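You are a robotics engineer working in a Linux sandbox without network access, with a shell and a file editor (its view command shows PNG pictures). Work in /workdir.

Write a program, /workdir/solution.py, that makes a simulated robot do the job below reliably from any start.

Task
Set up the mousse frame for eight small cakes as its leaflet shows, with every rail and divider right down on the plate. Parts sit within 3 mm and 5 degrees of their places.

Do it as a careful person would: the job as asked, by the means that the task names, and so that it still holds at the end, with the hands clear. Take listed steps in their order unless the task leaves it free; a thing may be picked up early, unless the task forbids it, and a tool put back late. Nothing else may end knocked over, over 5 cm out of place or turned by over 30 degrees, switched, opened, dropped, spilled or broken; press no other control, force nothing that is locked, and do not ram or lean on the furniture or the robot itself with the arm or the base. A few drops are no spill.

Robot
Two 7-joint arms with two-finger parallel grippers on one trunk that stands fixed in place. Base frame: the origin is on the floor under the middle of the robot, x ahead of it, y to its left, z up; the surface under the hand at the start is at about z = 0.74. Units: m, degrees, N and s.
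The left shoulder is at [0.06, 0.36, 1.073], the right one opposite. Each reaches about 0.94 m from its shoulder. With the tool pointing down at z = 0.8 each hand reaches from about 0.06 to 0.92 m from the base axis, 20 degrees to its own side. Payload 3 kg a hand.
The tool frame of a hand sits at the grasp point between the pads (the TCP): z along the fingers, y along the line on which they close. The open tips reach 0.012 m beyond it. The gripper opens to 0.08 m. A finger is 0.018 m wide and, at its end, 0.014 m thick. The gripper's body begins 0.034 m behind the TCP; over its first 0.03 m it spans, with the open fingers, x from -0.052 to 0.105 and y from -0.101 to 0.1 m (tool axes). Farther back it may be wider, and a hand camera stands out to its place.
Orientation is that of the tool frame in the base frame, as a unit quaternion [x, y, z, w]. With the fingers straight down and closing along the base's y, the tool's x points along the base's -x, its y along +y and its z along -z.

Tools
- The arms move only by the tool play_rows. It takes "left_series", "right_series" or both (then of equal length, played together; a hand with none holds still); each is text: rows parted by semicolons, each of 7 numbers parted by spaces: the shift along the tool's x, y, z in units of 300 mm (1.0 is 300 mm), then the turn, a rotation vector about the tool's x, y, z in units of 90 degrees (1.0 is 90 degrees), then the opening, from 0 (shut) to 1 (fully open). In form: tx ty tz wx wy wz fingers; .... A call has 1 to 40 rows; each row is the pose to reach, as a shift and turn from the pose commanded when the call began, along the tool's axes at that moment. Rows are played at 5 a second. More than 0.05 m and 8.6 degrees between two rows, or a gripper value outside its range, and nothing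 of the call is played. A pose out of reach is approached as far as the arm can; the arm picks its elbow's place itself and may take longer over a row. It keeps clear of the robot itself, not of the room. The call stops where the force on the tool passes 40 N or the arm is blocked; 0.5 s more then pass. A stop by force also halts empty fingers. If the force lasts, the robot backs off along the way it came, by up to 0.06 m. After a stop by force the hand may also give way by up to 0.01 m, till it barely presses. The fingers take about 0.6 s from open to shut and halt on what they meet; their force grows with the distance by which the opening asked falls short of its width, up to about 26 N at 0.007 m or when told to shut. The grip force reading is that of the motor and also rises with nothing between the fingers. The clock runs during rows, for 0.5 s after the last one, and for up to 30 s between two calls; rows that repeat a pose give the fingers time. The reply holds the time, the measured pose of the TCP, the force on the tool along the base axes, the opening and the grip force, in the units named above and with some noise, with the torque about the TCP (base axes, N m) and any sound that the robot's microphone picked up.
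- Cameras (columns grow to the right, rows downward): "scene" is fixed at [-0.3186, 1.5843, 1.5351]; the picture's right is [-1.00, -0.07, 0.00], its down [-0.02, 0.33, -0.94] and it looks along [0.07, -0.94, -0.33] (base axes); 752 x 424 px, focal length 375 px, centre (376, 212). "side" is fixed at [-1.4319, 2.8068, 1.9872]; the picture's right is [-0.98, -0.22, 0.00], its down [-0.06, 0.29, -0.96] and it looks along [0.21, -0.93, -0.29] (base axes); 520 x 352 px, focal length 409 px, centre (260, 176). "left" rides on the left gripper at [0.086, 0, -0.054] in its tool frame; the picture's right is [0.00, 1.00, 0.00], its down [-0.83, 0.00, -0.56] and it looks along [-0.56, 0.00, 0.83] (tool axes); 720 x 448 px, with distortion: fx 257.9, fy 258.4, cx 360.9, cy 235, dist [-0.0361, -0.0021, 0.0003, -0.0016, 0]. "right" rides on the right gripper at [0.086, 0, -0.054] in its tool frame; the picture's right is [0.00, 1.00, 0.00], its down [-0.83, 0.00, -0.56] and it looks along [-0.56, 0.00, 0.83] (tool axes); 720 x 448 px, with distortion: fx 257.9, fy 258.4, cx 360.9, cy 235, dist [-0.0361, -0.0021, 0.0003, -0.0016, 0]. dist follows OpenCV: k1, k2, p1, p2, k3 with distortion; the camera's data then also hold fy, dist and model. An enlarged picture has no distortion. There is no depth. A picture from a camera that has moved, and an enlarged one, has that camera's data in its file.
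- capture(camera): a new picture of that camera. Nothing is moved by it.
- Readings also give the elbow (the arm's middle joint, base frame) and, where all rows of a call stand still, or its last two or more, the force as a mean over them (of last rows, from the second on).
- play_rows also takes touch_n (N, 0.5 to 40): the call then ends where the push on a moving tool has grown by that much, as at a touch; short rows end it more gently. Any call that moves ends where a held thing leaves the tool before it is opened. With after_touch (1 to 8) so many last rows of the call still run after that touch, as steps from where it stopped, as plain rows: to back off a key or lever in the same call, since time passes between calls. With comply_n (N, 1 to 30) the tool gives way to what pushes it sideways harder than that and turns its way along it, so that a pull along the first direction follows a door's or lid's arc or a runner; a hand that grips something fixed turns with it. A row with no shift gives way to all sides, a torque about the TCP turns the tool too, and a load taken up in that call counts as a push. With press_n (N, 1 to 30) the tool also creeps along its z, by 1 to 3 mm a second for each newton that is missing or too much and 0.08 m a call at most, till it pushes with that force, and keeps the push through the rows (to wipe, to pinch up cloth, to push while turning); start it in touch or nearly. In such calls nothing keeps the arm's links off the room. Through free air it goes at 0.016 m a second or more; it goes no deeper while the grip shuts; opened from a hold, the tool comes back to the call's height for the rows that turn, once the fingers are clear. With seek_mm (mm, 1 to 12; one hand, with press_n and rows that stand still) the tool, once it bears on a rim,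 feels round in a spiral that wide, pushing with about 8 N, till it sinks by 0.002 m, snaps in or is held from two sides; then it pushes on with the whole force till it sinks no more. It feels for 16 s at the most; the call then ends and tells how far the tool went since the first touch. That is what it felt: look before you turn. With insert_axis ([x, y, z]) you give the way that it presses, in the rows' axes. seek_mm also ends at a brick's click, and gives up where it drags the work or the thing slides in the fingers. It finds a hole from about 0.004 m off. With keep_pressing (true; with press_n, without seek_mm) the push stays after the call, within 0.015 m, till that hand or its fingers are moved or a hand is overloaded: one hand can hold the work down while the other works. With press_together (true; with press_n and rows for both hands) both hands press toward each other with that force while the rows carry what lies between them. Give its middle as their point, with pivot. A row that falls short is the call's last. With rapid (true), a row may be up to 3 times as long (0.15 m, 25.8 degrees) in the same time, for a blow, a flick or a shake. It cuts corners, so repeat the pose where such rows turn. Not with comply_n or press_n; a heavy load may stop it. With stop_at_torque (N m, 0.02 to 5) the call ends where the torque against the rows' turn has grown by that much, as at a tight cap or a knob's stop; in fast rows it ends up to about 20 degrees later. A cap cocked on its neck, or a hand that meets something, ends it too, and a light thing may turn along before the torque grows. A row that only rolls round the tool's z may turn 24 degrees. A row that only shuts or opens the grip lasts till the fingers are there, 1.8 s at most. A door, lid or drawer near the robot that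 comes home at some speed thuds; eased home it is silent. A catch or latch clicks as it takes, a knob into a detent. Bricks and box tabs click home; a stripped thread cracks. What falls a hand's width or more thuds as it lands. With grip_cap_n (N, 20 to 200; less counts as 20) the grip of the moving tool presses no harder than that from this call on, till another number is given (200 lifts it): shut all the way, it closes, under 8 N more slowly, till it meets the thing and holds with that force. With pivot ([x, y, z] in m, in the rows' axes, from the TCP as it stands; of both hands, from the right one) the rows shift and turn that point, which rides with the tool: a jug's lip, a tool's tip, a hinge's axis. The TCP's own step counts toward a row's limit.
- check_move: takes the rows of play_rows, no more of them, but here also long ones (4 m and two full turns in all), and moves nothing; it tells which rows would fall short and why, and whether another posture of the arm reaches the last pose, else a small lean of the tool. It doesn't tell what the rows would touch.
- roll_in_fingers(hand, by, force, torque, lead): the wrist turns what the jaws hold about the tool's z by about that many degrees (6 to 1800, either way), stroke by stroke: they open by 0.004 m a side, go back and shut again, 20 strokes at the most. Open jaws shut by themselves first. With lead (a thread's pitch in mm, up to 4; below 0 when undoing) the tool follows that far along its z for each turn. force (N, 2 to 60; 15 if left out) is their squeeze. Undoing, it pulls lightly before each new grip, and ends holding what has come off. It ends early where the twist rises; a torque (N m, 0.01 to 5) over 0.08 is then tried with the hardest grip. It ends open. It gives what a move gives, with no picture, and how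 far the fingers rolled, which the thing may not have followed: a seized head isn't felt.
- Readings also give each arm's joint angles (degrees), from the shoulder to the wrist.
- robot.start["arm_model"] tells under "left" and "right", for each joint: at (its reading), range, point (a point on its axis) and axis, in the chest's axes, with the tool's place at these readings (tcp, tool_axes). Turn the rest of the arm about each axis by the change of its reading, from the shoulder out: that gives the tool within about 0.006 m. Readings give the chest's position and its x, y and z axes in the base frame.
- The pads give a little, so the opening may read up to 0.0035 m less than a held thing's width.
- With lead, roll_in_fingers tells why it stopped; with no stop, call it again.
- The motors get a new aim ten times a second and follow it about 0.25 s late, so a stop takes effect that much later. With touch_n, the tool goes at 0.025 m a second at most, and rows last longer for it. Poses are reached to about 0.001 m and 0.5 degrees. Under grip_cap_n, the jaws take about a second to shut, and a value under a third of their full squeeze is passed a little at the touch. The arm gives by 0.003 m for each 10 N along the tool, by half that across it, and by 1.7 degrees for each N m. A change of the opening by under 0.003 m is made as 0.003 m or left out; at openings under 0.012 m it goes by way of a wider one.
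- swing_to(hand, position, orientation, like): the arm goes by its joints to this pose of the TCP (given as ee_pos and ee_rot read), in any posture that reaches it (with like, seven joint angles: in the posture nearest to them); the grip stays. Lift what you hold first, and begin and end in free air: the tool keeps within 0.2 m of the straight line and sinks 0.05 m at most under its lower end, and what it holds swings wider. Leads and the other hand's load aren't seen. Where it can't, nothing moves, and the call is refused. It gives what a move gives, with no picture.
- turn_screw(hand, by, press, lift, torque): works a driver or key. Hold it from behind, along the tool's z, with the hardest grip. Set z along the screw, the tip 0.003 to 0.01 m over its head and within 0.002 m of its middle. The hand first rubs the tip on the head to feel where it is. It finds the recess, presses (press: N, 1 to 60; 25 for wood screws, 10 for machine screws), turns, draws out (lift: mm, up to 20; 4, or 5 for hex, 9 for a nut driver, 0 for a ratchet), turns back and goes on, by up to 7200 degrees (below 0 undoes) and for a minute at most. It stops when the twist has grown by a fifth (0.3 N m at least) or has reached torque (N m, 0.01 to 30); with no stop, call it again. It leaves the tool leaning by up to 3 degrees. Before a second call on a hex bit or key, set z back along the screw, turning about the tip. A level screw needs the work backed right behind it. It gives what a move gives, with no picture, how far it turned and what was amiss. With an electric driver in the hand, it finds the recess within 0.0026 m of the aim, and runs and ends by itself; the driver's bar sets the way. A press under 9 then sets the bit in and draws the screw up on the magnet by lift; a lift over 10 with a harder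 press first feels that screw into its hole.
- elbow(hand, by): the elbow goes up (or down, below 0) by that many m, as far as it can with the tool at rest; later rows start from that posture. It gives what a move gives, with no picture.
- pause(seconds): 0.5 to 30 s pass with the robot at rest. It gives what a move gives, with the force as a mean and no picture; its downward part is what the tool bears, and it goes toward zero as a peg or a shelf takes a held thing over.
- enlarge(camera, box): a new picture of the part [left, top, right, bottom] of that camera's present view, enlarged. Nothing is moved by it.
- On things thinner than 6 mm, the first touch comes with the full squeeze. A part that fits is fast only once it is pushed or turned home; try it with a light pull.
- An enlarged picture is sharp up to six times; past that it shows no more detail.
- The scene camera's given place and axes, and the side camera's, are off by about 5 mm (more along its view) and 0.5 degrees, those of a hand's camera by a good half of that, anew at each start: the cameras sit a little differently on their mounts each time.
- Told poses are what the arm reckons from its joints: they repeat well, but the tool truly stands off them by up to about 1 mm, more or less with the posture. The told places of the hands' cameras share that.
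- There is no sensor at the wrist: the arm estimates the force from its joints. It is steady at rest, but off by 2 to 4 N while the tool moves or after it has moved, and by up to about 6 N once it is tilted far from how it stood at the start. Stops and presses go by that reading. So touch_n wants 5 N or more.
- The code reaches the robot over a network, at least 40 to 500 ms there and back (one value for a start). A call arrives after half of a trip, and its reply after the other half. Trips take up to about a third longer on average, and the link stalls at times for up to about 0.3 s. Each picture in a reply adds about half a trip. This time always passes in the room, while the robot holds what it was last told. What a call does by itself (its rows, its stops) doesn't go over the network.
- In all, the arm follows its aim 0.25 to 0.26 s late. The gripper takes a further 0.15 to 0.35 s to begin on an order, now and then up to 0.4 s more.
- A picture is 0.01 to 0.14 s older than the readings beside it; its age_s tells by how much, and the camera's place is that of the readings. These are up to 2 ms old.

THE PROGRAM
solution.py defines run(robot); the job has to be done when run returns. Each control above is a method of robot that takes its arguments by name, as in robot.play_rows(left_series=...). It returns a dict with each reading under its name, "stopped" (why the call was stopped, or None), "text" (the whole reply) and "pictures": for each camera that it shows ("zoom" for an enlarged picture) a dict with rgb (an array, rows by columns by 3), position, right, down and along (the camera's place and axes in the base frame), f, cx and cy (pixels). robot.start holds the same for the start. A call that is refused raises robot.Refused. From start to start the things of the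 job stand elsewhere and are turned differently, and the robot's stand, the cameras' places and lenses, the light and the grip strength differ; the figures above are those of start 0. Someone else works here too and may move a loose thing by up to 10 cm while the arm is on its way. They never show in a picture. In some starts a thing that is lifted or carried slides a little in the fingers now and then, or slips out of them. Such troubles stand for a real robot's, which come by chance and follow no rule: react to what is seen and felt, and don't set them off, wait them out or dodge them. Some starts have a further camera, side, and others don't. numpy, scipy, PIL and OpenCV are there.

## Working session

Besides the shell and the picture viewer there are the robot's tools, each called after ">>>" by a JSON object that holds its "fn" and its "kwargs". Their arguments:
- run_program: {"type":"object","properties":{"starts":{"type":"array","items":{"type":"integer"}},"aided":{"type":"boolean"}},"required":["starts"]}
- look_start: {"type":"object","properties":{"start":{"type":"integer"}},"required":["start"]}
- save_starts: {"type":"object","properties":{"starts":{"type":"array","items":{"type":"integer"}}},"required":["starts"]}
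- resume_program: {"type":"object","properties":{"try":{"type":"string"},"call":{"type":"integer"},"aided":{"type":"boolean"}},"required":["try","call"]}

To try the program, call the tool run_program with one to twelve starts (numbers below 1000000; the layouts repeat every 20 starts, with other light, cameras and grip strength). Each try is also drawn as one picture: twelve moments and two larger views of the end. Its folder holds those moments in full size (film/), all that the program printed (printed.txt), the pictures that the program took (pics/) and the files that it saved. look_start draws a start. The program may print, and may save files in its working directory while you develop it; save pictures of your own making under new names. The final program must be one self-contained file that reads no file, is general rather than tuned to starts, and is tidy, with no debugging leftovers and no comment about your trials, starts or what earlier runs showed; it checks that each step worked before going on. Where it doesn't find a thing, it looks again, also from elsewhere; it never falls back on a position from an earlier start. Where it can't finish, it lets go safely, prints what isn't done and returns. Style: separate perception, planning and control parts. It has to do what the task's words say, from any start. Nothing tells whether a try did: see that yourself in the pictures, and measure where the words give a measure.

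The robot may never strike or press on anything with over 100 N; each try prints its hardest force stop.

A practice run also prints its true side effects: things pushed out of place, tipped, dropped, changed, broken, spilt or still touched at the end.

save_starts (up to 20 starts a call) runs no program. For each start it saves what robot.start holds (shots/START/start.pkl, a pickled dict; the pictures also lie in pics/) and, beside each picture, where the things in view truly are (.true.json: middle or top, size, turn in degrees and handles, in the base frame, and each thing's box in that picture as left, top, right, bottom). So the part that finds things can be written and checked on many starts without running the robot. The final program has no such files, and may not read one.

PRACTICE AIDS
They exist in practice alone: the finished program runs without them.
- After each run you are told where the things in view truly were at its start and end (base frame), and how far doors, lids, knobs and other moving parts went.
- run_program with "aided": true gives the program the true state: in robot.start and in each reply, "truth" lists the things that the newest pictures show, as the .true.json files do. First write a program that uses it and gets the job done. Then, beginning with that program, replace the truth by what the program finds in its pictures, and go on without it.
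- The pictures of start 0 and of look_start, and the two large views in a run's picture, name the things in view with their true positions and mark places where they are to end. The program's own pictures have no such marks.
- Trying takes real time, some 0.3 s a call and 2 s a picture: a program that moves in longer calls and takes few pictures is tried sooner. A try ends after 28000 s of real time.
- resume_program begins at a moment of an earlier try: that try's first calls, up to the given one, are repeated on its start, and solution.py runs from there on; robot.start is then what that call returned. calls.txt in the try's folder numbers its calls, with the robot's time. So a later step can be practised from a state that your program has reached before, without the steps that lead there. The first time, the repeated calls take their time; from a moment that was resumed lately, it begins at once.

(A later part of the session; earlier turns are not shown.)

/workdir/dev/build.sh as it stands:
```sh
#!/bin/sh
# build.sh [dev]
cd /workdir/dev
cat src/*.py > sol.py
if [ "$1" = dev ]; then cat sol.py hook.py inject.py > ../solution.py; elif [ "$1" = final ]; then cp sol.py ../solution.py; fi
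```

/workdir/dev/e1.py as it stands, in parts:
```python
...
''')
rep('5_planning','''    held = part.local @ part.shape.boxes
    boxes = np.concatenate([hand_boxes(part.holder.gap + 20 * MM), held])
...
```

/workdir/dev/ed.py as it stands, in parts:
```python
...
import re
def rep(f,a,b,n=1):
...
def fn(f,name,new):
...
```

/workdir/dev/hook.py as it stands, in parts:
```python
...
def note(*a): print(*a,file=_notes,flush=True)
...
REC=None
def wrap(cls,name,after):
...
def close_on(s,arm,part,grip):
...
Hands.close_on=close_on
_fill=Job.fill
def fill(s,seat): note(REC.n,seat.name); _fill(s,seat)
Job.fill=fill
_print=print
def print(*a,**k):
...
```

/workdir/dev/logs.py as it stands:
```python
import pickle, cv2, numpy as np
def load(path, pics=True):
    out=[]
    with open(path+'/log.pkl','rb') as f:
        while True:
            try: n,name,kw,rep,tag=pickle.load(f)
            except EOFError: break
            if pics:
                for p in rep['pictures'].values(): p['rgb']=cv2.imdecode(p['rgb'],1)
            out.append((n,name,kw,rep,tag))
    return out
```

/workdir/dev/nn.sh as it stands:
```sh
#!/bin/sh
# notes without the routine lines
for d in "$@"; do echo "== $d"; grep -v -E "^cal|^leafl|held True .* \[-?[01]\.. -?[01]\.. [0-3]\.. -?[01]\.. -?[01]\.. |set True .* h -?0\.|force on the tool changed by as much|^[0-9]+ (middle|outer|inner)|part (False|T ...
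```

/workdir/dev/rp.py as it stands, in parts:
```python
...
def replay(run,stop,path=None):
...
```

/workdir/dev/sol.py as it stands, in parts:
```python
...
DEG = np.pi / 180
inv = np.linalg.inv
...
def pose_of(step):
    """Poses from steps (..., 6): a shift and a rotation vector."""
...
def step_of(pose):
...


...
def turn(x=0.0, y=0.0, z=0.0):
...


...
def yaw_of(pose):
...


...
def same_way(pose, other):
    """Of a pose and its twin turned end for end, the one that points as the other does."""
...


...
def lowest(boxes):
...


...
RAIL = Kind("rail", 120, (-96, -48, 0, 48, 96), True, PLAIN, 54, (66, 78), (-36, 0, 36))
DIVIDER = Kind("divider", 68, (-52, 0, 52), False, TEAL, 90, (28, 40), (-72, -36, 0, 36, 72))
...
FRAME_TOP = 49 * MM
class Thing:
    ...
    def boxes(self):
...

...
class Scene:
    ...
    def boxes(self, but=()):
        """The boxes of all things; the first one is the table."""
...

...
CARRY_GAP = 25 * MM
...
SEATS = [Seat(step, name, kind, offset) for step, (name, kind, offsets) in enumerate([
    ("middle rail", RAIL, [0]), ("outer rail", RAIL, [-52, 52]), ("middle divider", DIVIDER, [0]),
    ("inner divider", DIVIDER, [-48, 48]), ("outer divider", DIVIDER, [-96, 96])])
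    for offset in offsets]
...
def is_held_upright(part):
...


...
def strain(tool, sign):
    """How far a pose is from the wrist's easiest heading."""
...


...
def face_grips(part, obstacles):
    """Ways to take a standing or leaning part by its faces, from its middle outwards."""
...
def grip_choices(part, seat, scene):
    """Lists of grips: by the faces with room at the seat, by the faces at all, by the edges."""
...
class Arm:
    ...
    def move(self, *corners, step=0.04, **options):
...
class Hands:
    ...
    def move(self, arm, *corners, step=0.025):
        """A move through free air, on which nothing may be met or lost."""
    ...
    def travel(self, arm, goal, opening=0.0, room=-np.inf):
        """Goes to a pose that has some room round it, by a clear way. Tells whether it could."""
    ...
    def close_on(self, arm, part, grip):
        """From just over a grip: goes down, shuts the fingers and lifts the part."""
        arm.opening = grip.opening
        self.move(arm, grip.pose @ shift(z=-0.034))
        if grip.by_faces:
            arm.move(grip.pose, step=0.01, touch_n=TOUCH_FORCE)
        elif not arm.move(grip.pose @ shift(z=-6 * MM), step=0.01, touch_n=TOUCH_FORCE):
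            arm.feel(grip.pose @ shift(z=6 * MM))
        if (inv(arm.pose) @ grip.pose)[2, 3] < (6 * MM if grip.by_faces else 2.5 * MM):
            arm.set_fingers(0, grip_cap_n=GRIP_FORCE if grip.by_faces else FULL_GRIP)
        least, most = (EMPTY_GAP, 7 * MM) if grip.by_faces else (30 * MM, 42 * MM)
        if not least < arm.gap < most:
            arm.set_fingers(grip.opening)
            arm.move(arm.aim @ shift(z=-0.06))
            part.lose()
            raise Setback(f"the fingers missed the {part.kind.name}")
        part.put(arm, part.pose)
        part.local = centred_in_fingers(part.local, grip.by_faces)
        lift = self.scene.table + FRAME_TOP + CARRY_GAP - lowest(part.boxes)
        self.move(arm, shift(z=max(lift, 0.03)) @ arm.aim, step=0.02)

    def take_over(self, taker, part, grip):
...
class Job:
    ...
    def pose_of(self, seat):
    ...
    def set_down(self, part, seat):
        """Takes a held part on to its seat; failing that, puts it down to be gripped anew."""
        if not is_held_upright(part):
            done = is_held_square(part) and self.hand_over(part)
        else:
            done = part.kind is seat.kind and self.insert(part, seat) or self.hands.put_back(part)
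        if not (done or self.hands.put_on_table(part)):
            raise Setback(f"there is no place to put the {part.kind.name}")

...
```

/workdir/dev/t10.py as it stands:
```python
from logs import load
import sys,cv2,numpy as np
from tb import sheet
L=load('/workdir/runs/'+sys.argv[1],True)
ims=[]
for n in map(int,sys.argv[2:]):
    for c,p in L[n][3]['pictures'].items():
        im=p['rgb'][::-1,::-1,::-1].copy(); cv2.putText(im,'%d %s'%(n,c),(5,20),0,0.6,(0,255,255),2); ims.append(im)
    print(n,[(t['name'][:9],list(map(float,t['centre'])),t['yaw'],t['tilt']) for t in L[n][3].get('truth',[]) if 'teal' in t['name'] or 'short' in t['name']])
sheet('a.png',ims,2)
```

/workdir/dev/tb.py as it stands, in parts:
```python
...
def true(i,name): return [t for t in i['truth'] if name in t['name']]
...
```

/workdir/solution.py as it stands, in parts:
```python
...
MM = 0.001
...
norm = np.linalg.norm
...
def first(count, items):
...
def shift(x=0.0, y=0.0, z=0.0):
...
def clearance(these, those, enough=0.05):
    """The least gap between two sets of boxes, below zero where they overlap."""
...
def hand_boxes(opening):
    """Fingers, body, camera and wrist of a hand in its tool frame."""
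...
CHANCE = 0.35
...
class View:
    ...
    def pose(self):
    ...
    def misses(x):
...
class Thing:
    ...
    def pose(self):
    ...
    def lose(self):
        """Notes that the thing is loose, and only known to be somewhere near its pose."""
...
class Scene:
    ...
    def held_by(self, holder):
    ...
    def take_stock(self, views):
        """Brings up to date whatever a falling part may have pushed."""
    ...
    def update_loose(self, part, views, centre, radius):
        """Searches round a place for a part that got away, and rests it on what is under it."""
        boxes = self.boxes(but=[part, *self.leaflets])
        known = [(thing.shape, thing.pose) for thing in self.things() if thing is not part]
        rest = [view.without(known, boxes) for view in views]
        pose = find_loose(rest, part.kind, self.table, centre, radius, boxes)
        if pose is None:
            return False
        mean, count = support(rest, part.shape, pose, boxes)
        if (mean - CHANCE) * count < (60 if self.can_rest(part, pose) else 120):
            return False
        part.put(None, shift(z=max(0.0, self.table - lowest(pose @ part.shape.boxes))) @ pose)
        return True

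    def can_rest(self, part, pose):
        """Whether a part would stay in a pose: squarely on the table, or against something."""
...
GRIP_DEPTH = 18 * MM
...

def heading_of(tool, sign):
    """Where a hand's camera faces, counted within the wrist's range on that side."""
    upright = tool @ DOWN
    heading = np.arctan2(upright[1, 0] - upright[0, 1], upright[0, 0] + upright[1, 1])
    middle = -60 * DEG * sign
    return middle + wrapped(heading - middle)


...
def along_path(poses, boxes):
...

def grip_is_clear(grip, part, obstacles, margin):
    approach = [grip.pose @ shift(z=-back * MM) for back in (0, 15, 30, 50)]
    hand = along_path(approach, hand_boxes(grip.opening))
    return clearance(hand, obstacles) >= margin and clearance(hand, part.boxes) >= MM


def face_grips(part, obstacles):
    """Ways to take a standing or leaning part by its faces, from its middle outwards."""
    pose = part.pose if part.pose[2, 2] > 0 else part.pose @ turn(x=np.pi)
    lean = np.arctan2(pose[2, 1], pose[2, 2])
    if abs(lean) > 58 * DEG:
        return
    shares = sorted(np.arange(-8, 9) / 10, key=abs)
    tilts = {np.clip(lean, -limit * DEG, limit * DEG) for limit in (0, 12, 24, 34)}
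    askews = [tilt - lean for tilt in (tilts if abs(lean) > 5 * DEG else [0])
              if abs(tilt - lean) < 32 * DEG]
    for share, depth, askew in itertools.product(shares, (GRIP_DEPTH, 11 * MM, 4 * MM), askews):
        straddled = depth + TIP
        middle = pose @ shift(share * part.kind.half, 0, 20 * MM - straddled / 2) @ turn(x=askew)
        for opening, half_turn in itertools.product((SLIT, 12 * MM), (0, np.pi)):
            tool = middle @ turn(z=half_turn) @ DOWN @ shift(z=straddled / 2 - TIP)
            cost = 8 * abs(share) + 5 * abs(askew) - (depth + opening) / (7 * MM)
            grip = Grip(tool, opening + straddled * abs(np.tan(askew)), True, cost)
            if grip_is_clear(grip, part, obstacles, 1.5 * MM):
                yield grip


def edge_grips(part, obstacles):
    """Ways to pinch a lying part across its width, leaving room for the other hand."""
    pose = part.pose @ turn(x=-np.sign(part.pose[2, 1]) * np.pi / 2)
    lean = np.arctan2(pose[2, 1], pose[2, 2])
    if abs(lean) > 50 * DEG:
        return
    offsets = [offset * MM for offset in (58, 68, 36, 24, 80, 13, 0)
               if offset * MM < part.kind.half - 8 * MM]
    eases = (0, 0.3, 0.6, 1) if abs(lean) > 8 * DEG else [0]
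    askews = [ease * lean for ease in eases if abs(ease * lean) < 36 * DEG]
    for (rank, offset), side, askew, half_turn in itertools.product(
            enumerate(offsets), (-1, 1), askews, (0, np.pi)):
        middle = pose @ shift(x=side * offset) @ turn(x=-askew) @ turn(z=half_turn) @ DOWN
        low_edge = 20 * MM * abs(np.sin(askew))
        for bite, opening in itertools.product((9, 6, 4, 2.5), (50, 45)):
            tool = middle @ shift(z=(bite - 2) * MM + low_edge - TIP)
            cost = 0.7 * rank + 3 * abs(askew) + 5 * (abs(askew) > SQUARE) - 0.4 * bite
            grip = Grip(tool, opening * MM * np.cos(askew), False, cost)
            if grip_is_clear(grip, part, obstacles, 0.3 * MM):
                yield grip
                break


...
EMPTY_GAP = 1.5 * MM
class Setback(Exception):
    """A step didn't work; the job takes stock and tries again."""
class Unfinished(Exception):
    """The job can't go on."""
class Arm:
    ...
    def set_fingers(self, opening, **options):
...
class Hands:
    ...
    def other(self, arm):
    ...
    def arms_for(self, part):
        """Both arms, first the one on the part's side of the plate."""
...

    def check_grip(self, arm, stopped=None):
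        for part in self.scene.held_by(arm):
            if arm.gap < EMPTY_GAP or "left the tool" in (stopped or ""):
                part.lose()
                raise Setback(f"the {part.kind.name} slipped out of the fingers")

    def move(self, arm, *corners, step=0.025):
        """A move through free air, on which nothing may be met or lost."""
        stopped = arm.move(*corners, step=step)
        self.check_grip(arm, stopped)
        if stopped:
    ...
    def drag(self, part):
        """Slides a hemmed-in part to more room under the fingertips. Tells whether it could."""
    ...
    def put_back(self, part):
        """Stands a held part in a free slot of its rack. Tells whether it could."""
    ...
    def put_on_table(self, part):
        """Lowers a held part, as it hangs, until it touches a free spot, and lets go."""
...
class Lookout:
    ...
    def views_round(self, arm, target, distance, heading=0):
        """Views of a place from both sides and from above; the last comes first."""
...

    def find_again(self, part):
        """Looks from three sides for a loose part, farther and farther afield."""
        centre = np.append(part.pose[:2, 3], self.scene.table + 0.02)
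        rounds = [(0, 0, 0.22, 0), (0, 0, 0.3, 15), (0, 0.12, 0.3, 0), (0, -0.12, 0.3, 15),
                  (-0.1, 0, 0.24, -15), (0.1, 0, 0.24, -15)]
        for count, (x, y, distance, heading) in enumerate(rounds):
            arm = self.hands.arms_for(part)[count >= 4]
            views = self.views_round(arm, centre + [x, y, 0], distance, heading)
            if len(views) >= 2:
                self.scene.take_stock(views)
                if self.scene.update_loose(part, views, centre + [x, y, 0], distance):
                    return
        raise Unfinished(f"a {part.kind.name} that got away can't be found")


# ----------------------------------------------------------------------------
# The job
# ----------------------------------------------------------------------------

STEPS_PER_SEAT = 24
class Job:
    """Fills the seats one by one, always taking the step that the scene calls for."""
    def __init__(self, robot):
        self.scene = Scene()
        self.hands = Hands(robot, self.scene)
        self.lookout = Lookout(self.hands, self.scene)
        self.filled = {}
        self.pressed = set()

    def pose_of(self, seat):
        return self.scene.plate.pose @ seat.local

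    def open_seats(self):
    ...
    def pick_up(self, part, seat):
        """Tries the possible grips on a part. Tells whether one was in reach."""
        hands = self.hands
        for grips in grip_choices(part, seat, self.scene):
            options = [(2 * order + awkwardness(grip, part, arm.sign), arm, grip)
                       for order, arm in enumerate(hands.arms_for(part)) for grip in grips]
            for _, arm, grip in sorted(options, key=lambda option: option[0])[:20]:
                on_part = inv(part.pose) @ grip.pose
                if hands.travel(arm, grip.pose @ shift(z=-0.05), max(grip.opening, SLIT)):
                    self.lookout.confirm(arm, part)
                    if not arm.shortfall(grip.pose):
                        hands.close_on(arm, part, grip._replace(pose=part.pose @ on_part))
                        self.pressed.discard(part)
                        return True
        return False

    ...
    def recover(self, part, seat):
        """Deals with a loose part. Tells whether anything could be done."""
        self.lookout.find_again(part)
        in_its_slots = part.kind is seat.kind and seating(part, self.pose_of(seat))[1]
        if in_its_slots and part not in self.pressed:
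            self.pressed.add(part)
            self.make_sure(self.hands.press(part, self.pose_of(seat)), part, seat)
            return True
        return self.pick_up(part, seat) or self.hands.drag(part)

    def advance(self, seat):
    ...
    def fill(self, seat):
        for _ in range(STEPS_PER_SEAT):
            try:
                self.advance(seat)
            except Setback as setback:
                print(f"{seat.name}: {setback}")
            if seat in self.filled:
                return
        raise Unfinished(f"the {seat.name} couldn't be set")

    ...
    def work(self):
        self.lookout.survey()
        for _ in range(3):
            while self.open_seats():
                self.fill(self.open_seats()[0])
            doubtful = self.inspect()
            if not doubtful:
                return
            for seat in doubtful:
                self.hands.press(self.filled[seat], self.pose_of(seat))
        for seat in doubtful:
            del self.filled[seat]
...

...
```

```bash
cd /workdir/dev; cp -r src old/src_015; python - <<'E'
from ed import rep, fn
# A: the shut fingers must be clear too
fn('5_planning','grip_is_clear','''
def grip_is_clear(grip, width, part, obstacles, margin):
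    """Whether the fingers get round a part, and enclose nothing else as they shut to its width."""
    approach = [grip.pose @ shift(z=-back * MM) for back in (0, 15, 30, 50)]
    hand = along_path(approach, hand_boxes(grip.opening))
    return (clearance(hand, obstacles) >= margin and clearance(hand, part.boxes) >= MM
            and clearance(grip.pose @ hand_boxes(width), obstacles) >= -0.5 * MM)
''')
rep('5_planning','grip_is_clear(grip, part, obstacles, 1.5 * MM)','grip_is_clear(grip, 4 * MM, part, obstacles, 1.5 * MM)')
rep('5_planning','grip_is_clear(grip, part, obstacles, 0.3 * MM)','grip_is_clear(grip, 40 * MM * np.cos(askew), part, obstacles, 0.3 * MM)')
rep('5_planning','''    for share, depth, askew in itertools.product(shares, (GRIP_DEPTH, 11 * MM, 4 * MM), askews):
''','''    for share, depth, askew in itertools.product(shares, (GRIP_DEPTH, 11 * MM, 4 * MM, 0), askews):
''')
rep('5_planning','''def heading_of(tool, sign):''','''def hemming_seats(part, filled):
    """The seats of the last step done whose parts stand close to a loose one, nearest first."""
    last_step = max((seat.step for seat in filled), default=0)
    gaps = {seat: clearance(part.boxes, other.boxes) for seat, other in filled.items()
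            if seat.step == last_step}
    return sorted((seat for seat in gaps if gaps[seat] < 20 * MM), key=gaps.get)


def heading_of(tool, sign):''')
# C
fn('6_control','check_grip','''
    def check_grip(self, arm, stopped=None):
        """After a slip, the fingers shut anew: the part may still be between them."""
        for part in self.scene.held_by(arm):
            if "left the tool" in (stopped or "") and arm.gap >= EMPTY_GAP:
                arm.set_fingers(0)
            if arm.gap < EMPTY_GAP:
                part.lose()
                raise Setback(f"the {part.kind.name} slipped out of the fingers")
''')
fn('7_lookout','find_again','''
    def find_again(self, part):
        """Looks from three sides for a loose part: round its last place, then all over the table."""
        last = np.append(part.pose[:2, 3], self.scene.table + 0.02)
        near_arm, far_arm = self.hands.arms_for(part)
        rounds = [(near_arm, last + [0, y, 0], distance, heading) for y, distance, heading
                  in ((0, 0.22, 0), (0, 0.3, 15), (0.12, 0.3, 0), (-0.12, 0.3, 15))]
        rounds += [(far_arm, last + [x, 0, 0], 0.24, -15) for x in (-0.1, 0.1)]
        spots = [np.array([x, y, last[2]]) for x in (0.38, 0.56) for y in (-0.36, -0.12, 0.12, 0.36)]
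        rounds += [(self.hands.left if spot[1] > 0 else self.hands.right, spot, 0.26, 0)
                   for spot in sorted(spots, key=lambda spot: norm(spot - last))]
        for arm, centre, distance, heading in rounds:
            views = self.views_round(arm, centre, distance, heading)
            if len(views) >= 2:
                self.scene.take_stock(views)
                if self.scene.update_loose(part, views, centre, distance):
                    return
        raise Unfinished(f"a {part.kind.name} that got away can't be found")
''')
rep('4_scene','''        if (mean - CHANCE) * count < (60 if self.can_rest(part, pose) else 120):
''','''        far = norm((pose - part.pose)[:2, 3]) > 0.25
        if (mean - CHANCE) * count < 60 + 30 * far + 60 * (not self.can_rest(part, pose)):
''')
# B and the job loop
rep('8_job','''        self.pressed = set()

''','''        self.pressed = set()
        self.steps = collections.Counter()
        self.misses = collections.Counter()

''')
rep('8_job','''                        hands.close_on(arm, part, grip._replace(pose=part.pose @ on_part))
                        self.pressed.discard(part)
''','''                        self.misses[part] += 1
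                        hands.close_on(arm, part, grip._replace(pose=part.pose @ on_part))
                        self.misses[part] = 0
                        self.pressed.discard(part)
''')
rep('8_job','''        return self.pick_up(part, seat) or self.hands.drag(part)
''','''        if self.misses[part] >= 2 and self.hands.drag(part):
            self.misses[part] = 0
            return True
        return self.pick_up(part, seat) or self.hands.drag(part) or self.make_room(part)

    def make_room(self, loose):
        """Takes a part that hems a loose one in back out of the frame. Tells whether it could."""
        for seat in hemming_seats(loose, self.filled):
            part = self.filled[seat]
            try:
                if self.pick_up(part, seat):
                    return self.hands.put_back(part) or self.hands.put_on_table(part)
            finally:
                if part.holder is not self.scene.plate:
                    del self.filled[seat]
        return False
''')
fn('8_job','fill','''
    def fill(self):
        while self.open_seats():
            seat = self.open_seats()[0]
            self.steps[seat] += 1
            if self.steps[seat] > STEPS_PER_SEAT:
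                raise Unfinished(f"the {seat.name} couldn't be set")
            try:
                self.advance(seat)
            except self.setbacks as setback:
                print(f"{seat.name}: {setback}")
''')
rep('8_job','''            while self.open_seats():
                self.fill(self.open_seats()[0])
''','''            self.fill()
''')
rep('8_job','''        self.filled = {}
''','''        self.setbacks = (Setback, robot.Refused)
        self.filled = {}
''')
rep('8_job','''            except Setback as setback:
                print(f"leaving''','''            except self.setbacks as setback:
                print(f"leaving''')
s=open('hook.py').read()
s=s.replace('''_fill=Job.fill
def fill(s,seat): note(REC.n,seat.name); _fill(s,seat)
Job.fill=fill''','''_adv=Job.advance; _seat=[None]
def advance(s,seat):
    if seat is not _seat[0]: note(REC.n,seat.name); _seat[0]=seat
    _adv(s,seat)
Job.advance=advance
wrap(Job,'make_room',lambda s,r,*a: note('  %d make_room'%REC.n,r))''')
open('hook.py','w').write(s)
E
./build.sh dev; python -c "import ast;ast.parse(open('/workdir/solution.py').read())"; N=60 ./nn.sh 015_start32 | tail -22
```

```text
  219 loose True 0.54/661 [492.3 356.1 764.6] yaw 30 tilt 1 T[-0.7 0.1 -1.4] tilt 0
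  223 grip left faces [0.0 0.0 2.0 0.6 -0.0 -0.0] open 16 head 30
  227 stop 4 (left hand): the held thing left the tool; the commanded p
  236 loose True 0.51/661 [491.3 355.8 764.8] yaw -150 tilt 1 T[-0.7 0.8 -1.2] tilt 0
  240 grip left faces [-0.0 -0.0 2.0 0.0 1.5 180.0] open 16 head 30
  250 INDUCED DROP 7/9
  259 loose True 0.69/815 [532.0 125.4 748.2] yaw 57 tilt 76 T[-1.0 1.4 -1.8] tilt 76
  263 grip left pinch [-58.0 8.5 0.6 -85.7 -0.0 0.0] open 50 head 57
  275 held True 0.53/279 [-57.7 -0.3 8.4 -86.5 -0.6 0.5] T[0.0 -0.3 -0.5] tilt 42
  304 INDUCED FLIP
  326 held True 0.67/140 [-59.0 -0.1 2.2 -178.8 -0.1 -0.7] T[-0.1 0.2 0.5] tilt 90
  339 INDUCED DROP 3/17
  349 loose True 0.65/431 [538.9 54.5 762.0] yaw -129 tilt 125 T[-0.1 -0.5 0.0] tilt 125
  349 pick_up False
  349 drag False
349 >> middle divider: a part that can't be moved lies in the way
  358 loose True 0.60/419 [538.6 54.3 762.5] yaw -129 tilt 126 T[-0.4 -0.7 0.5] tilt 125
  358 pick_up False
  358 drag False
358 >> middle divider: a part that can't be moved lies in the way
520 >> Not done, because the middle divider couldn't be set. Still to be set: middle divider, inner divider, inner divider, outer 
cpu 532
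```

```bash
cd /workdir/dev; python - <<'E'
from ed import rep, fn
rep('6_control','''        lift = self.scene.table + FRAME_TOP + CARRY_GAP - lowest(part.boxes)
        self.move(arm, shift(z=max(lift, 0.03)) @ arm.aim, step=0.02)
''','''        self.lift(part)

    def lift(self, part):
        """Raises a held part straight up until it is over everything on the table."""
        rise = self.scene.table + FRAME_TOP + CARRY_GAP - lowest(part.boxes)
        if rise > 5 * MM:
            self.move(part.holder, shift(z=rise) @ part.holder.aim, step=0.02)
''')
rep('8_job','''        if not is_held_upright(part):
            done =''','''        self.hands.lift(part)
        if not is_held_upright(part):
            done =''')
open('inject_channel.py','w').write('''

# ---- a part is let fall between two set rails, development only
_done=set(); _ins=Job.insert
def insert(s,part,seat):
    hands,arm=s.hands,part.holder
    key=part.kind
    if key not in _done and len(s.filled)==(2 if key is RAIL else 3):
        _done.add(key)
        side=[np.sign(t.local[1,3]) for t in s.filled if t.step==1][0]
        for lean in (22,-22):
            place=s.scene.plate.pose@shift(0,side*0.026,0.062 if key is DIVIDER else 0.07)@turn(x=lean*DEG)
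            tool=min([place@turn(z=h)@inv(part.local) for h in (0,np.pi)],key=lambda t:strain(t,arm.sign))
            if hands.travel(arm,shift(z=0.04)@tool):
                hands.move(arm,tool); arm.set_fingers(0.02); arm.move(shift(z=0.06)@arm.aim); arm.set_fingers(0)
                note('  %d INDUCED CHANNEL'%REC.n); hands.check_grip(arm)
    return _ins(s,part,seat)
Job.insert=insert
''')
E
cp inject_channel.py inject.py; ./build.sh dev
```

```text
(no output)
```

>>> {"fn": "run_program", "kwargs": {"starts": [37,38,39,40], "aided": true}}

```text
start 37: the program ran to its end; ended at 208 s after 129 calls; force stops 0; side effects: none; picture: runs/016_start37/film.png
truly, at the start (base frame, m): mousse frame plate middle [0.558, 0.021, 0.754], turned -180.0 degrees; long silver rail middle [0.6, 0.244, 0.766], turned -30.0 degrees; long silver rail middle [0.582, 0.213, 0.766], turned -30.0 degrees; long silver rail middle [0.564, 0.182, 0.766], turned -30.0 degrees; teal divider middle [0.48, -0.175, 0.766], turned -24.0 degrees; teal divider middle [0.465, -0.208, 0.766], turned -24.0 degrees; teal divider middle [0.45, -0.241, 0.766], turned -24.0 degrees; teal divider middle [0.435, -0.274, 0.766], turned -24.0 degrees; teal divider middle [0.42, -0.306, 0.766], turned -24.0 degrees; long drying rack middle [0.582, 0.213, 0.749], turned -120.0 degrees; blue bridge bar middle [0.575, -0.53, 0.744], turned -90.0 degrees; red knob middle [0.64, -0.55, 0.754], turned 90.0 degrees; short drying rack middle [0.45, -0.241, 0.749], turned -114.0 degrees; strainer disc middle [0.46, -0.55, 0.752], turned -90.0 degrees; frame leaflet middle [0.877, 0.106, 0.873], turned -80.0 degrees; glaze depositor middle [0.505, -0.74, 0.842], turned -90.0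 degrees
truly, at the end (base frame, m): mousse frame plate middle [0.558, 0.021, 0.754], turned -180.0 degrees; long silver rail middle [0.558, 0.072, 0.769], turned 0.0 degrees; long silver rail middle [0.559, -0.031, 0.769], turned 0.0 degrees; long silver rail middle [0.559, 0.021, 0.769], turned 0.0 degrees; teal divider middle [0.48, -0.175, 0.766], turned -24.0 degrees; teal divider middle [0.465, -0.208, 0.766], turned -24.0 degrees; teal divider middle [0.45, -0.241, 0.766], turned -24.0 degrees; teal divider middle [0.435, -0.274, 0.766], turned -24.0 degrees; teal divider middle [0.42, -0.306, 0.766], turned -24.0 degrees; strainer disc middle [0.46, -0.55, 0.752], turned -90.0 degrees; short drying rack middle [0.45, -0.241, 0.749], turned -114.0 degrees; blue bridge bar middle [0.575, -0.53, 0.744], turned -90.0 degrees; red knob middle [0.64, -0.55, 0.754], turned 90.0 degrees; long drying rack middle [0.582, 0.214, 0.749], turned -120.0 degrees; glaze depositor middle [0.505, -0.74, 0.842], turned -90.0 degrees
Not done, because the middle divider couldn't be set. Still to be set: middle divider, inner divider, inner divider, outer divider, outer divider.

start 38: the program ran to its end; ended at 1470 s after 534 calls; force stops 0; side effects: none; picture: runs/016_start38/film.png
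truly, at the start (base frame, m): mousse frame plate middle [0.546, 0.022, 0.754], turned 127.0 degrees; long silver rail middle [0.628, 0.33, 0.766], turned -18.0 degrees; long silver rail middle [0.617, 0.296, 0.766], turned -18.0 degrees; long silver rail middle [0.606, 0.261, 0.766], turned -18.0 degrees; teal divider middle [0.479, -0.196, 0.766], turned 16.0 degrees; teal divider middle [0.489, -0.23, 0.766], turned 16.0 degrees; teal divider middle [0.499, -0.265, 0.766], turned 16.0 degrees; teal divider middle [0.509, -0.3, 0.766], turned 16.0 degrees; teal divider middle [0.518, -0.334, 0.766], turned 16.0 degrees; long drying rack middle [0.617, 0.296, 0.749], turned -108.0 degrees; short drying rack middle [0.499, -0.265, 0.749], turned -74.0 degrees; strainer disc middle [0.51, -0.55, 0.752], turned -90.0 degrees; blue bridge bar middle [0.625, -0.53, 0.744], turned -90.0 degrees; frame leaflet middle [0.862, -0.028, 0.873], turned -76.0 degrees; red knob middle [0.69, -0.55, 0.754], turned 90.0 degrees
truly, at the end (base frame, m): mousse frame plate middle [0.546, 0.023, 0.754], turned 126.0 degrees; long silver rail middle [0.588, 0.053, 0.769], turned -53.0 degrees; long silver rail middle [0.504, -0.008, 0.769], turned -54.0 degrees; long silver rail middle [0.546, 0.024, 0.769], turned -54.0 degrees; teal divider middle [0.535, 0.013, 0.766], turned -54.0 degrees; teal divider middle [0.489, -0.23, 0.766], turned 16.0 degrees; teal divider middle [0.499, -0.265, 0.766], turned 16.0 degrees; teal divider middle [0.509, -0.3, 0.766], turned 16.0 degrees; teal divider middle [0.518, -0.334, 0.766], turned 16.0 degrees; short drying rack middle [0.499, -0.265, 0.749], turned -74.0 degrees; strainer disc middle [0.51, -0.55, 0.752], turned -90.0 degrees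; long drying rack middle [0.617, 0.296, 0.749], turned -108.0 degrees; blue bridge bar middle [0.625, -0.53, 0.744], turned -90.0 degrees; red knob middle [0.69, -0.55, 0.754], turned 90.0 degrees; glaze depositor middle [0.555, -0.74, 0.842], turned -90.0 degrees
Not done, because the middle divider couldn't be set. Still to be set: middle divider, inner divider, inner divider, outer divider, outer divider.

start 39: the program ran to its end; ended at 1503 s after 557 calls; force stops 0; side effects: none; picture: runs/016_start39/film.png
truly, at the start (base frame, m): mousse frame plate middle [0.595, 0.009, 0.754], turned 24.0 degrees; long silver rail middle [0.503, 0.274, 0.766], turned 26.0 degrees; long silver rail middle [0.519, 0.241, 0.766], turned 26.0 degrees; long silver rail middle [0.535, 0.209, 0.766], turned 26.0 degrees; teal divider middle [0.776, -0.095, 0.766], turned 10.0 degrees; teal divider middle [0.783, -0.13, 0.766], turned 10.0 degrees; teal divider middle [0.789, -0.166, 0.766], turned 10.0 degrees; teal divider middle [0.796, -0.201, 0.766], turned 10.0 degrees; teal divider middle [0.802, -0.236, 0.766], turned 10.0 degrees; long drying rack middle [0.519, 0.241, 0.749], turned -64.0 degrees; frame leaflet middle [0.885, 0.23, 0.873], turned -38.0 degrees; short drying rack middle [0.789, -0.166, 0.749], turned -80.0 degrees
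truly, at the end (base frame, m): mousse frame plate middle [0.595, 0.009, 0.754], turned 24.0 degrees; long silver rail middle [0.575, 0.057, 0.769], turned 24.0 degrees; long silver rail middle [0.617, -0.038, 0.769], turned 24.0 degrees; long silver rail middle [0.595, 0.01, 0.769], turned 24.0 degrees; teal divider middle [0.601, -0.003, 0.767], turned 24.0 degrees; teal divider middle [0.783, -0.13, 0.766], turned 10.0 degrees; teal divider middle [0.789, -0.166, 0.766], turned 10.0 degrees; teal divider middle [0.796, -0.201, 0.766], turned 10.0 degrees; teal divider middle [0.802, -0.236, 0.766], turned 10.0 degrees; long drying rack middle [0.519, 0.242, 0.749], turned -65.0 degrees
Not done, because the middle divider couldn't be set. Still to be set: middle divider, inner divider, inner divider, outer divider, outer divider.

start 40: the program ran to its end; ended at 989 s after 338 calls; force stops 0; side effects: none; picture: runs/016_start40/film.png
truly, at the start (base frame, m): mousse frame plate middle [0.575, 0.051, 0.754], turned -155.0 degrees; long silver rail middle [0.535, 0.354, 0.766], turned -9.0 degrees; long silver rail middle [0.529, 0.319, 0.766], turned -9.0 degrees; long silver rail middle [0.524, 0.283, 0.766], turned -9.0 degrees; teal divider middle [0.638, -0.156, 0.766], turned 16.0 degrees; teal divider middle [0.648, -0.191, 0.766], turned 16.0 degrees; teal divider middle [0.658, -0.225, 0.766], turned 16.0 degrees; teal divider middle [0.668, -0.26, 0.766], turned 16.0 degrees; teal divider middle [0.678, -0.294, 0.766], turned 16.0 degrees; long drying rack middle [0.529, 0.319, 0.749], turned -99.0 degrees; frame leaflet middle [0.86, 0.136, 0.873], turned -85.0 degrees; short drying rack middle [0.658, -0.225,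 0.749], turned -74.0 degrees; blue bridge bar middle [0.575, -0.48, 0.744], turned -90.0 degrees; red knob middle [0.64, -0.5, 0.754], turned 90.0 degrees; strainer disc middle [0.46, -0.5, 0.752], turned -90.0 degrees
truly, at the end (base frame, m): mousse frame plate middle [0.575, 0.051, 0.754], turned -155.0 degrees; long silver rail middle [0.554, 0.098, 0.769], turned 25.0 degrees; long silver rail middle [0.598, 0.003, 0.769], turned 25.0 degrees; long silver rail middle [0.576, 0.051, 0.769], turned 25.0 degrees; teal divider middle [0.582, 0.038, 0.767], turned 25.0 degrees; teal divider middle [0.648, -0.191, 0.766], turned 16.0 degrees; teal divider middle [0.658, -0.225, 0.766], turned 16.0 degrees; teal divider middle [0.668, -0.26, 0.766], turned 16.0 degrees; teal divider middle [0.678, -0.294, 0.766], turned 16.0 degrees; strainer disc middle [0.46, -0.5, 0.752], turned -90.0 degrees; long drying rack middle [0.529, 0.319, 0.749], turned -99.0 degrees; blue bridge bar middle [0.575, -0.48, 0.744], turned -90.0 degrees; red knob middle [0.64, -0.5, 0.754], turned 90.0 degrees; glaze depositor middle [0.505, -0.69, 0.842], turned -90.0 degrees; short drying rack middle [0.658, -0.225, 0.749], turned -74.0 degrees
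Not done, because the middle divider couldn't be set. Still to be set: middle divider, inner divider, inner divider, outer divider, outer divider.
```

```bash
cd /workdir/dev; N=40 ./nn.sh 016_start37 016_start38 016_start39 016_start40
```

```text
== 016_start37
  6 stand rack False 0.66/104
  9 stand rack False 0.67/104
  28 stand rack False 0.65/98
  99 INDUCED CHANNEL
  108 loose True 0.61/786 [558.5 2.3 787.0] yaw -180 tilt 0 T[-0.5 1.3 -2.0] tilt 0
  112 grip left faces [-0.0 0.0 16.0 0.0 0.2 180.0] open 16 head 0
  120 held True 0.69/362 [0.7 0.9 15.7 -0.5 -0.1 0.1] T[-1.2 0.9 -2.2] tilt 0
  127 pick_up False
  127 pick_up False
127 >> middle divider: no divider can be gripped
127 >> middle divider: no divider can be gripped
127 >> Not done, because the middle divider couldn't be set. Still to be set: middle divider, inner divider, inner divider, outer 
cpu 57
== 016_start38
  94 INDUCED CHANNEL
  103 loose True 0.58/685 [522.4 5.1 770.7] yaw 127 tilt 90 T[-0.6 0.1 -0.3] tilt 90
  103 pick_up False
  109 drag True
  118 loose True 0.58/661 [515.4 15.3 770.8] yaw 127 tilt 90 T[-0.6 0.3 -0.2] tilt 90
  118 pick_up False
  124 drag True
  133 loose True 0.58/686 [515.6 15.4 770.7] yaw 127 tilt 90 T[-0.4 0.4 -0.3] tilt 90
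  207 loose True 0.56/689 [516.0 16.0 770.8] yaw -53 tilt 90 T[-0.0 -0.0 -0.2] tilt 90
  222 loose True 0.56/682 [516.3 16.2 770.8] yaw -53 tilt 91 T[-0.7 0.2 -0.2] tilt 90
  269 loose True 0.60/651 [496.5 45.0 764.3] yaw -53 tilt 90 T[-0.5 -0.0 0.3] tilt 90
  284 loose True 0.62/689 [482.3 63.9 766.1] yaw -53 tilt 90 T[-0.7 0.9 0.1] tilt 90
  288 grip left pinch [-68.0 8.0 -0.0 -90.0 -0.0 0.0] open 50 head -53
  299 held True 0.58/281 [-68.1 0.7 1.0 -89.9 0.2 -0.2] T[-0.1 0.4 0.5] tilt 45
  306 take_over 
  333 INDUCED CHANNEL
  342 loose True 0.76/442 [533.9 14.1 766.8] yaw 126 tilt 37 T[-1.1 1.1 0.8] tilt 37
  342 drag False
  342 make_room False
342 >> middle divider: a part that can't be moved lies in the way
  351 loose True 0.77/439 [533.8 14.1 766.8] yaw 126 tilt 37 T[-1.2 1.1 0.8] tilt 37
  351 drag False
  351 make_room False
351 >> middle divider: a part that can't be moved lies in the way
  369 loose True 0.79/436 [534.0 14.0 766.6] yaw 126 tilt 37 T[-1.0 1.0 0.6] tilt 37
  459 loose True 0.79/436 [534.0 14.0 766.6] yaw 126 tilt 37 T[-1.0 1.0 0.6] tilt 37
531 >> Not done, because the middle divider couldn't be set. Still to be set: middle divider, inner divider, inner divider, outer 
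cpu 804
== 016_start39
  76 let_down False
  83 let_down False
  87 held True 0.67/239 [0.9 0.4 1.7 0.2 -2.2 0.1] T[0.0 0.3 0.7] tilt 0
  108 INDUCED CHANNEL
  117 loose True 0.53/848 [611.4 -23.8 781.3] yaw -156 tilt 57 T[0.4 0.2 -0.7] tilt 56
  121 grip left pinch [-58.0 0.8 -0.5 -0.0 85.5 -158.4] open 42 head 24
  124 put_back False
  138 loose True 0.47/697 [610.9 -24.1 783.7] yaw 24 tilt 56 T[-0.1 -0.1 1.7] tilt 56
  144 grip left pinch [-58.0 -1.0 -0.7 -55.9 -0.0 0.0] open 41 head 24
  147 put_back False
  161 loose False 0.43/745 [544.8 -160.9 832.1] yaw 30 tilt 56 T[-71.2 -121.9 63.1] tilt 3
  170 loose False 0.56/219 [544.8 -160.9 832.1] yaw 30 tilt 56 T[-71.2 -121.9 63.1] tilt 3
  179 loose True 0.43/865 [611.2 -23.9 782.9] yaw 24 tilt 58 T[0.2 0.1 0.9] tilt 56
  185 grip left pinch [-58.0 -0.6 -0.4 -57.6 -0.0 0.0] open 42 head 24
189 >> outer rail: the fingers missed the rail
  202 grip left pinch [-58.0 -0.9 -0.6 -56.5 -0.0 0.0] open 42 head 24
  236 loose True 0.43/875 [611.4 -24.0 782.9] yaw 24 tilt 58 T[0.4 0.0 0.9] tilt 56
  242 grip left pinch [-58.0 -0.5 -0.3 -58.1 -0.0 0.0] open 42 head 24
246 >> outer rail: the fingers missed the rail
  259 grip left pinch [-58.0 0.9 -0.6 -0.0 85.3 -158.5] open 42 head 24
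  280 drag True
  291 loose True 0.56/644 [624.6 -9.6 761.6] yaw -156 tilt 91 T[-0.4 0.4 -1.4] tilt 90
  291 pick_up False
  297 drag True
  306 loose True 0.60/680 [671.6 10.9 765.8] yaw 24 tilt 90 T[0.6 -0.1 -0.2] tilt 90
  310 grip left pinch [68.0 8.0 0.0 -90.0 -0.0 0.0] open 50 head 24
  321 held True 0.62/275 [68.3 0.0 0.4 -89.9 0.7 0.2] T[-0.1 0.8 0.7] tilt 45
  329 take_over 
  356 INDUCED CHANNEL
  365 loose True 0.69/364 [600.4 -2.7 768.4] yaw -156 tilt 32 T[-0.6 0.3 1.4] tilt 32
  365 pick_up False
  365 drag False
  365 make_room False
365 >> middle divider: a part that can't be moved lies in the way
  374 loose True 0.68/354 [600.4 -2.5 768.4] yaw -156 tilt 32 T[-0.6 0.5 1.4] tilt 32
  374 drag False
  374 make_room False
374 >> middle divider: a part that can't be moved lies in the way
554 >> Not done, because the middle divider couldn't be set. Still to be set: middle divider, inner divider, inner divider, outer 
cpu 821
== 016_start40
  94 INDUCED CHANNEL
  103 loose True 0.56/732 [583.8 33.0 789.1] yaw -155 tilt 0 T[-0.2 0.0 0.1] tilt 0
  107 grip left faces [-0.0 -0.0 16.0 0.0 -0.1 180.0] open 16 head 25
  115 held True 0.67/291 [0.5 0.1 15.9 0.5 -0.1 0.3] T[0.1 -0.6 0.9] tilt 0
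  138 INDUCED CHANNEL
  147 loose True 0.65/422 [581.1 37.7 766.6] yaw 25 tilt 35 T[-0.9 -0.3 -0.4] tilt 33
  147 pick_up False
  147 drag False
  147 make_room False
147 >> middle divider: a part that can't be moved lies in the way
  156 loose True 0.67/355 [581.2 38.0 766.6] yaw 25 tilt 34 T[-0.8 0.0 -0.4] tilt 33
  156 pick_up False
  156 drag False
  156 make_room False
156 >> middle divider: a part that can't be moved lies in the way
336 >> Not done, because the middle divider couldn't be set. Still to be set: middle divider, inner divider, inner divider, outer 
cpu 625
```

```bash
cd /workdir/dev; grep -E "loose|drag" ../runs/016_start38/notes.txt | head -24 | cut -c1-100; python t9.py 016_start38 118 126 | cut -c1-230; python t9.py 016_start39 117 130 | cut -c1-230; python - <<'E'
from rp import *
m,job,fake=replay('016_start37',126)
sc=job.scene
print([ (l.pose[:2,3].round(3), round(m.yaw_of(l.pose)/m.DEG)) for l in sc.leaflets])
print({s.name:m.step_of(m.inv(job.pose_of(s))@m.same_way(p.pose,job.pose_of(s)))/m.U for s,p in job.filled.items()})
seat=m.SEATS[3]
for p in sc.held_by(sc.racks[m.DIVIDER]):
    ob=sc.boxes(but=[p]); print(p.pose[:3,3].round(3),len(m.first(40,m.face_grips(p,ob))),[len(g) for g in m.grip_choices(p,seat,sc)])
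print([(p.kind.name,p.holder,p.lost,p.pose[:3,3].round(3)) for p in sc.parts[:3]])
E
```

```text
  103 loose True 0.58/685 [522.4 5.1 770.7] yaw 127 tilt 90 T[-0.6 0.1 -0.3] tilt 90
  109 drag True
  118 loose True 0.58/661 [515.4 15.3 770.8] yaw 127 tilt 90 T[-0.6 0.3 -0.2] tilt 90
  124 drag True
  133 loose True 0.58/686 [515.6 15.4 770.7] yaw 127 tilt 90 T[-0.4 0.4 -0.3] tilt 90
  139 drag True
  148 loose False 0.55/138 [515.6 15.4 770.7] yaw 127 tilt 90 T[-0.4 0.4 -0.3] tilt 90
  157 loose False 0.39/398 [515.6 15.4 770.7] yaw 127 tilt 90 T[-0.4 0.4 -0.3] tilt 90
  166 loose False 0.42/375 [515.6 15.4 770.7] yaw 127 tilt 90 T[-0.4 0.4 -0.3] tilt 90
  177 loose True 0.51/520 [515.8 15.8 770.7] yaw 127 tilt 90 T[-0.2 0.8 -0.3] tilt 90
  183 drag True
  192 loose True 0.57/681 [515.9 15.7 771.0] yaw 127 tilt 91 T[-0.1 0.7 -0.0] tilt 90
  198 drag True
  207 loose True 0.56/689 [516.0 16.0 770.8] yaw -53 tilt 90 T[-0.0 -0.0 -0.2] tilt 90
  213 drag True
  222 loose True 0.56/682 [516.3 16.2 770.8] yaw -53 tilt 91 T[-0.7 0.2 -0.2] tilt 90
  228 drag True
  237 loose True 0.56/698 [516.6 16.4 770.8] yaw -53 tilt 90 T[-0.4 0.4 -0.2] tilt 90
  243 drag True
  254 loose True 0.56/693 [516.7 17.0 770.8] yaw -53 tilt 90 T[-0.3 0.0 -0.2] tilt 90
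  260 drag True
  269 loose True 0.60/651 [496.5 45.0 764.3] yaw -53 tilt 90 T[-0.5 -0.0 0.3] tilt 90
  275 drag True
  284 loose True 0.62/689 [482.3 63.9 766.1] yaw -53 tilt 90 T[-0.7 0.9 0.1] tilt 90
120 play left 11 {} [0.515 0.015 0.836] [ 40  25  -3 123   2  32  73] [ 2. -2.  0.] 0.0  
121 play left 2 {} [0.516 0.015 0.793] [ 40  31  -3 122   3  28  72] [-1. -1.  1.] 0.0  
122 play left 6 {'touch_n': 8} [0.516 0.015 0.786] [ 40  32  -2 122   3  27  72] [-0. -0.  2.] 0.0  
123 play left 20 {'press_n': 8} [0.485 0.056 0.786] [ 38  27  -2 132   3  21  70] [ 6. -9.  7.] 0.0  
124 play left 3 {} [0.482 0.059 0.874] [ 39  14  -4 134   2  32  71] [ 1. -2. -2.] 0.0  
119 play left 9 {} [ 0.665 -0.     0.83 ] [30 44  1 89 -1 46 55] [ 0. -0.  0.] 0.0418  
122 play left 1 {} [ 0.665 -0.001  0.815] [30 46  1 89 -1 45 55] [0. 0. 1.] 0.0418  
123 play left 3 {'touch_n': 8} [ 0.665 -0.001  0.801] [30 48  1 88 -1 44 55] [1. 0. 1.] 0.0418  row 3 (left hand): the force on the tool changed by as much as was asked; the c 
124 play left 3 {} [ 0.664 -0.001  0.846] [30 43  1 89 -1 48 55] [-0. -0. -0.] 0.0418  
126 play right 15 {} [ 0.45  -0.4    1.059] [ -5 -27  -1 148  -1  59  -5] [2. 0. 0.] 0.08  
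127 play left 9 {} [ 0.622 -0.181  0.852] [40 60  6 58 -6 63 46] [0. 0. 0.] 0.0  
129 play left 17 {} [0.451 0.399 1.06 ] [  8 -27 -13 147  -7  59   0] [-0.  0.  0.] 0.0  
ended stop
[(array([0.779, 0.09 ]), 11), (array([ 0.337, -0.404]), 0)]
{'middle rail': array([ 0.61601037, -0.0278173 ,  0.43952508,  0.82352787,  0.00140128,
       -0.00664933]), 'outer rail': array([ 0.40659929, -0.19987885,  0.4242682 ,  0.64164731,  0.02024744,
        0.00580125])}
[ 0.478 -0.175  0.763] 0 [0]
[ 0.464 -0.208  0.763] 0 [0]
[ 0.449 -0.24   0.763] 0 [0]
[ 0.434 -0.273  0.763] 0 [0]
[ 0.419 -0.306  0.763] 0 [0]
[('rail', None, False, array([0.557, 0.074, 0.767])), ('rail', <m.Thing object at 0x7f84b0c6c440>, False, array([ 0.558, -0.031,  0.767])), ('rail', <m.Thing object at 0x7f84b0c6c440>, False, array([0.558, 0.021, 0.767]))]
```

```bash
cd /workdir/dev; for d in ../runs/01[0-6]_start*; do [ -f $d/notes.txt ] && echo "$(basename $d) $(grep ^leaflets $d/notes.txt | cut -c10-)"; done | awk '{print}' | cut -c1-110; python - <<'E'
import json,glob
for n in range(20):
    out=set()
    for f in glob.glob('/workdir/shots/%d/pics/*.true.json'%n):
        j=json.load(open(f)); T=j if isinstance(j,list) else j.get('things',j)
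        for t in T:
            if 'leaflet' in t['name'] or 'card' in t['name']: out.add((t['name'],tuple(t.get('centre',t.get('middle'))),t.get('yaw')))
    print(n,out)
E
```

```text
010_start0 ['[85.9 13.3 -85.0]', '[86.8 -72.9 -88.6]']
010_start10 ['[81.3 2.7 -76.0]', '[81.2 -67.1 -90.2]']
010_start2 ['[91.4 56.3 -128.8]', '[77.5 -1.4 -82.9]']
010_start3 ['[78.7 11.4 -91.9]', '[81.7 -72.2 -89.6]']
010_start4 ['[80.8 -7.3 -95.8]', '[85.3 -69.8 -91.1]']
010_start5 ['[100.8 28.5 -90.1]', '[75.9 -6.9 -83.3]']
010_start6 ['[76.0 18.1 -104.0]', '[76.7 -62.8 -89.9]']
010_start7 ['[80.2 -1.8 -82.2]']
010_start8 ['[73.3 20.2 -86.8]', '[101.1 -18.4 -90.0]']
010_start9 ['[78.8 -0.3 -98.1]', '[75.8 -57.3 -92.3]']
011_start0 ['[85.9 13.3 -84.9]', '[87.0 -78.4 -89.2]']
011_start10 ['[81.2 2.7 -75.9]', '[81.2 -67.1 -90.2]']
011_start11 ['[81.7 -2.6 -93.2]']
011_start12 ['[88.0 15.5 -87.3]', '[86.1 -72.4 -89.9]']
011_start13 ['[77.5 6.6 -89.9]']
011_start14 ['[83.2 -1.6 -90.0]', '[81.2 -77.3 -89.3]']
011_start15 ['[76.0 0.5 -81.4]', '[76.5 -62.0 -89.8]']
011_start19 ['[88.8 23.5 -38.1]']
011_start3 ['[78.7 11.4 -91.9]', '[81.5 -71.9 -89.8]']
011_start4 ['[80.8 -7.2 -95.7]']
012_start0 ['[85.9 13.4 -84.8]', '[86.7 -73.1 -89.3]']
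012_start13 ['[77.1 6.6 -88.3]']
012_start16 ['[76.2 11.6 -98.6]']
012_start17 ['[87.8 10.8 -79.6]', '[86.7 -77.4 -89.5]']
012_start18 ['[85.9 -2.6 -76.3]']
012_start19 ['[88.8 23.5 -38.0]']
013_start21 ['[79.3 7.7 -94.3]', '[76.4 -57.3 -90.1]']
013_start22 ['[77.8 -1.7 -82.8]']
013_start25 ['[75.6 -6.9 -82.9]', '[75.9 -62.1 -89.8]']
013_start26 ['[75.4 18.4 -103.7]', '[75.4 -62.1 -90.1]']
013_start27 ['[79.8 -1.6 -80.5]']
013_start28 ['[73.7 20.1 -86.3]', '[100.3 -11.2 -90.4]']
014_start25 ['[75.6 -6.9 -82.8]', '[75.2 -61.8 -91.1]']
014_start27 ['[79.8 -1.6 -80.5]']
014_start28 ['[73.7 20.1 -86.3]']
014_start29 ['[79.0 -0.3 -98.6]', '[76.1 -56.3 -90.0]']
014_start31 ['[82.0 -3.1 -93.2]', '[81.4 -71.3 -90.0]']
014_start32 ['[87.3 15.7 -87.0]', '[86.2 -72.4 -89.5]']
015_start27 ['[79.8 -1.6 -80.5]', '[87.1 -72.0 -87.5]']
015_start32 ['[87.5 15.6 -86.5]', '[86.5 -72.8 -89.7]']
015_start33 ['[78.2 6.6 -89.2]']
015_start34 ['[83.5 -0.9 -90.0]', '[89.7 61.1 -127.0]', '[81.6 -76.7 -88.7]']
015_start35 ['[75.4 0.8 -80.8]', '[76.0 -72.6 -89.6]']
015_start36 ['[76.5 11.6 -98.2]', '[100.6 -22.7 -90.3]']
016_start37 ['[87.4 10.9 -79.0]', '[43.3 -40.3 -89.7]']
016_start38 ['[86.5 -3.1 -76.5]']
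016_start39 ['[88.2 22.9 -37.7]']
016_start40 ['[86.0 13.4 -85.6]', '[86.3 -72.2 -89.8]']
0 {('frame leaflet', (0.86, 0.136, 0.873), -85.0)}
1 {('frame leaflet', (0.793, 0.076, 0.873), -95.0)}
2 {('frame leaflet', (0.776, -0.017, 0.873), -83.0)}
3 {('frame leaflet', (0.789, 0.115, 0.873), -92.0)}
4 {('frame leaflet', (0.81, -0.073, 0.873), -96.0)}
5 {('frame leaflet', (0.758, -0.068, 0.873), -83.0)}
6 {('frame leaflet', (0.764, 0.185, 0.873), -104.0)}
7 {('frame leaflet', (0.801, -0.02, 0.873), -82.0)}
8 {('frame leaflet', (0.734, 0.199, 0.873), -87.0)}
9 {('frame leaflet', (0.789, -0.003, 0.873), -98.0)}
10 {('frame leaflet', (0.818, 0.031, 0.873), -75.0)}
11 {('frame leaflet', (0.82, -0.025, 0.873), -93.0)}
12 set()
13 {('frame leaflet', (0.776, 0.064, 0.873), -90.0)}
14 {('frame leaflet', (0.837, -0.012, 0.873), -90.0)}
15 {('frame leaflet', (0.757, 0.007, 0.873), -81.0)}
16 {('frame leaflet', (0.764, 0.119, 0.873), -99.0)}
17 {('frame leaflet', (0.877, 0.106, 0.873), -80.0)}
18 {('frame leaflet', (0.862, -0.028, 0.873), -76.0)}
19 {('frame leaflet', (0.885, 0.23, 0.873), -38.0)}
```

```bash
cd /workdir/dev; python t9.py 016_start37 0 8 | cut -c1-100; python t10.py 016_start37 3 6 >/dev/null
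```

```text
2 play left 5 {} [0.533 0.2   1.047] [ 14   6   3 112   6  83  14] [ 2. -0. -1.] 0.08  
5 play right 7 {} [ 0.532 -0.199  1.046] [  7   6   9 112   5  83  15] [ 0. -0.  1.] 0.08  
```

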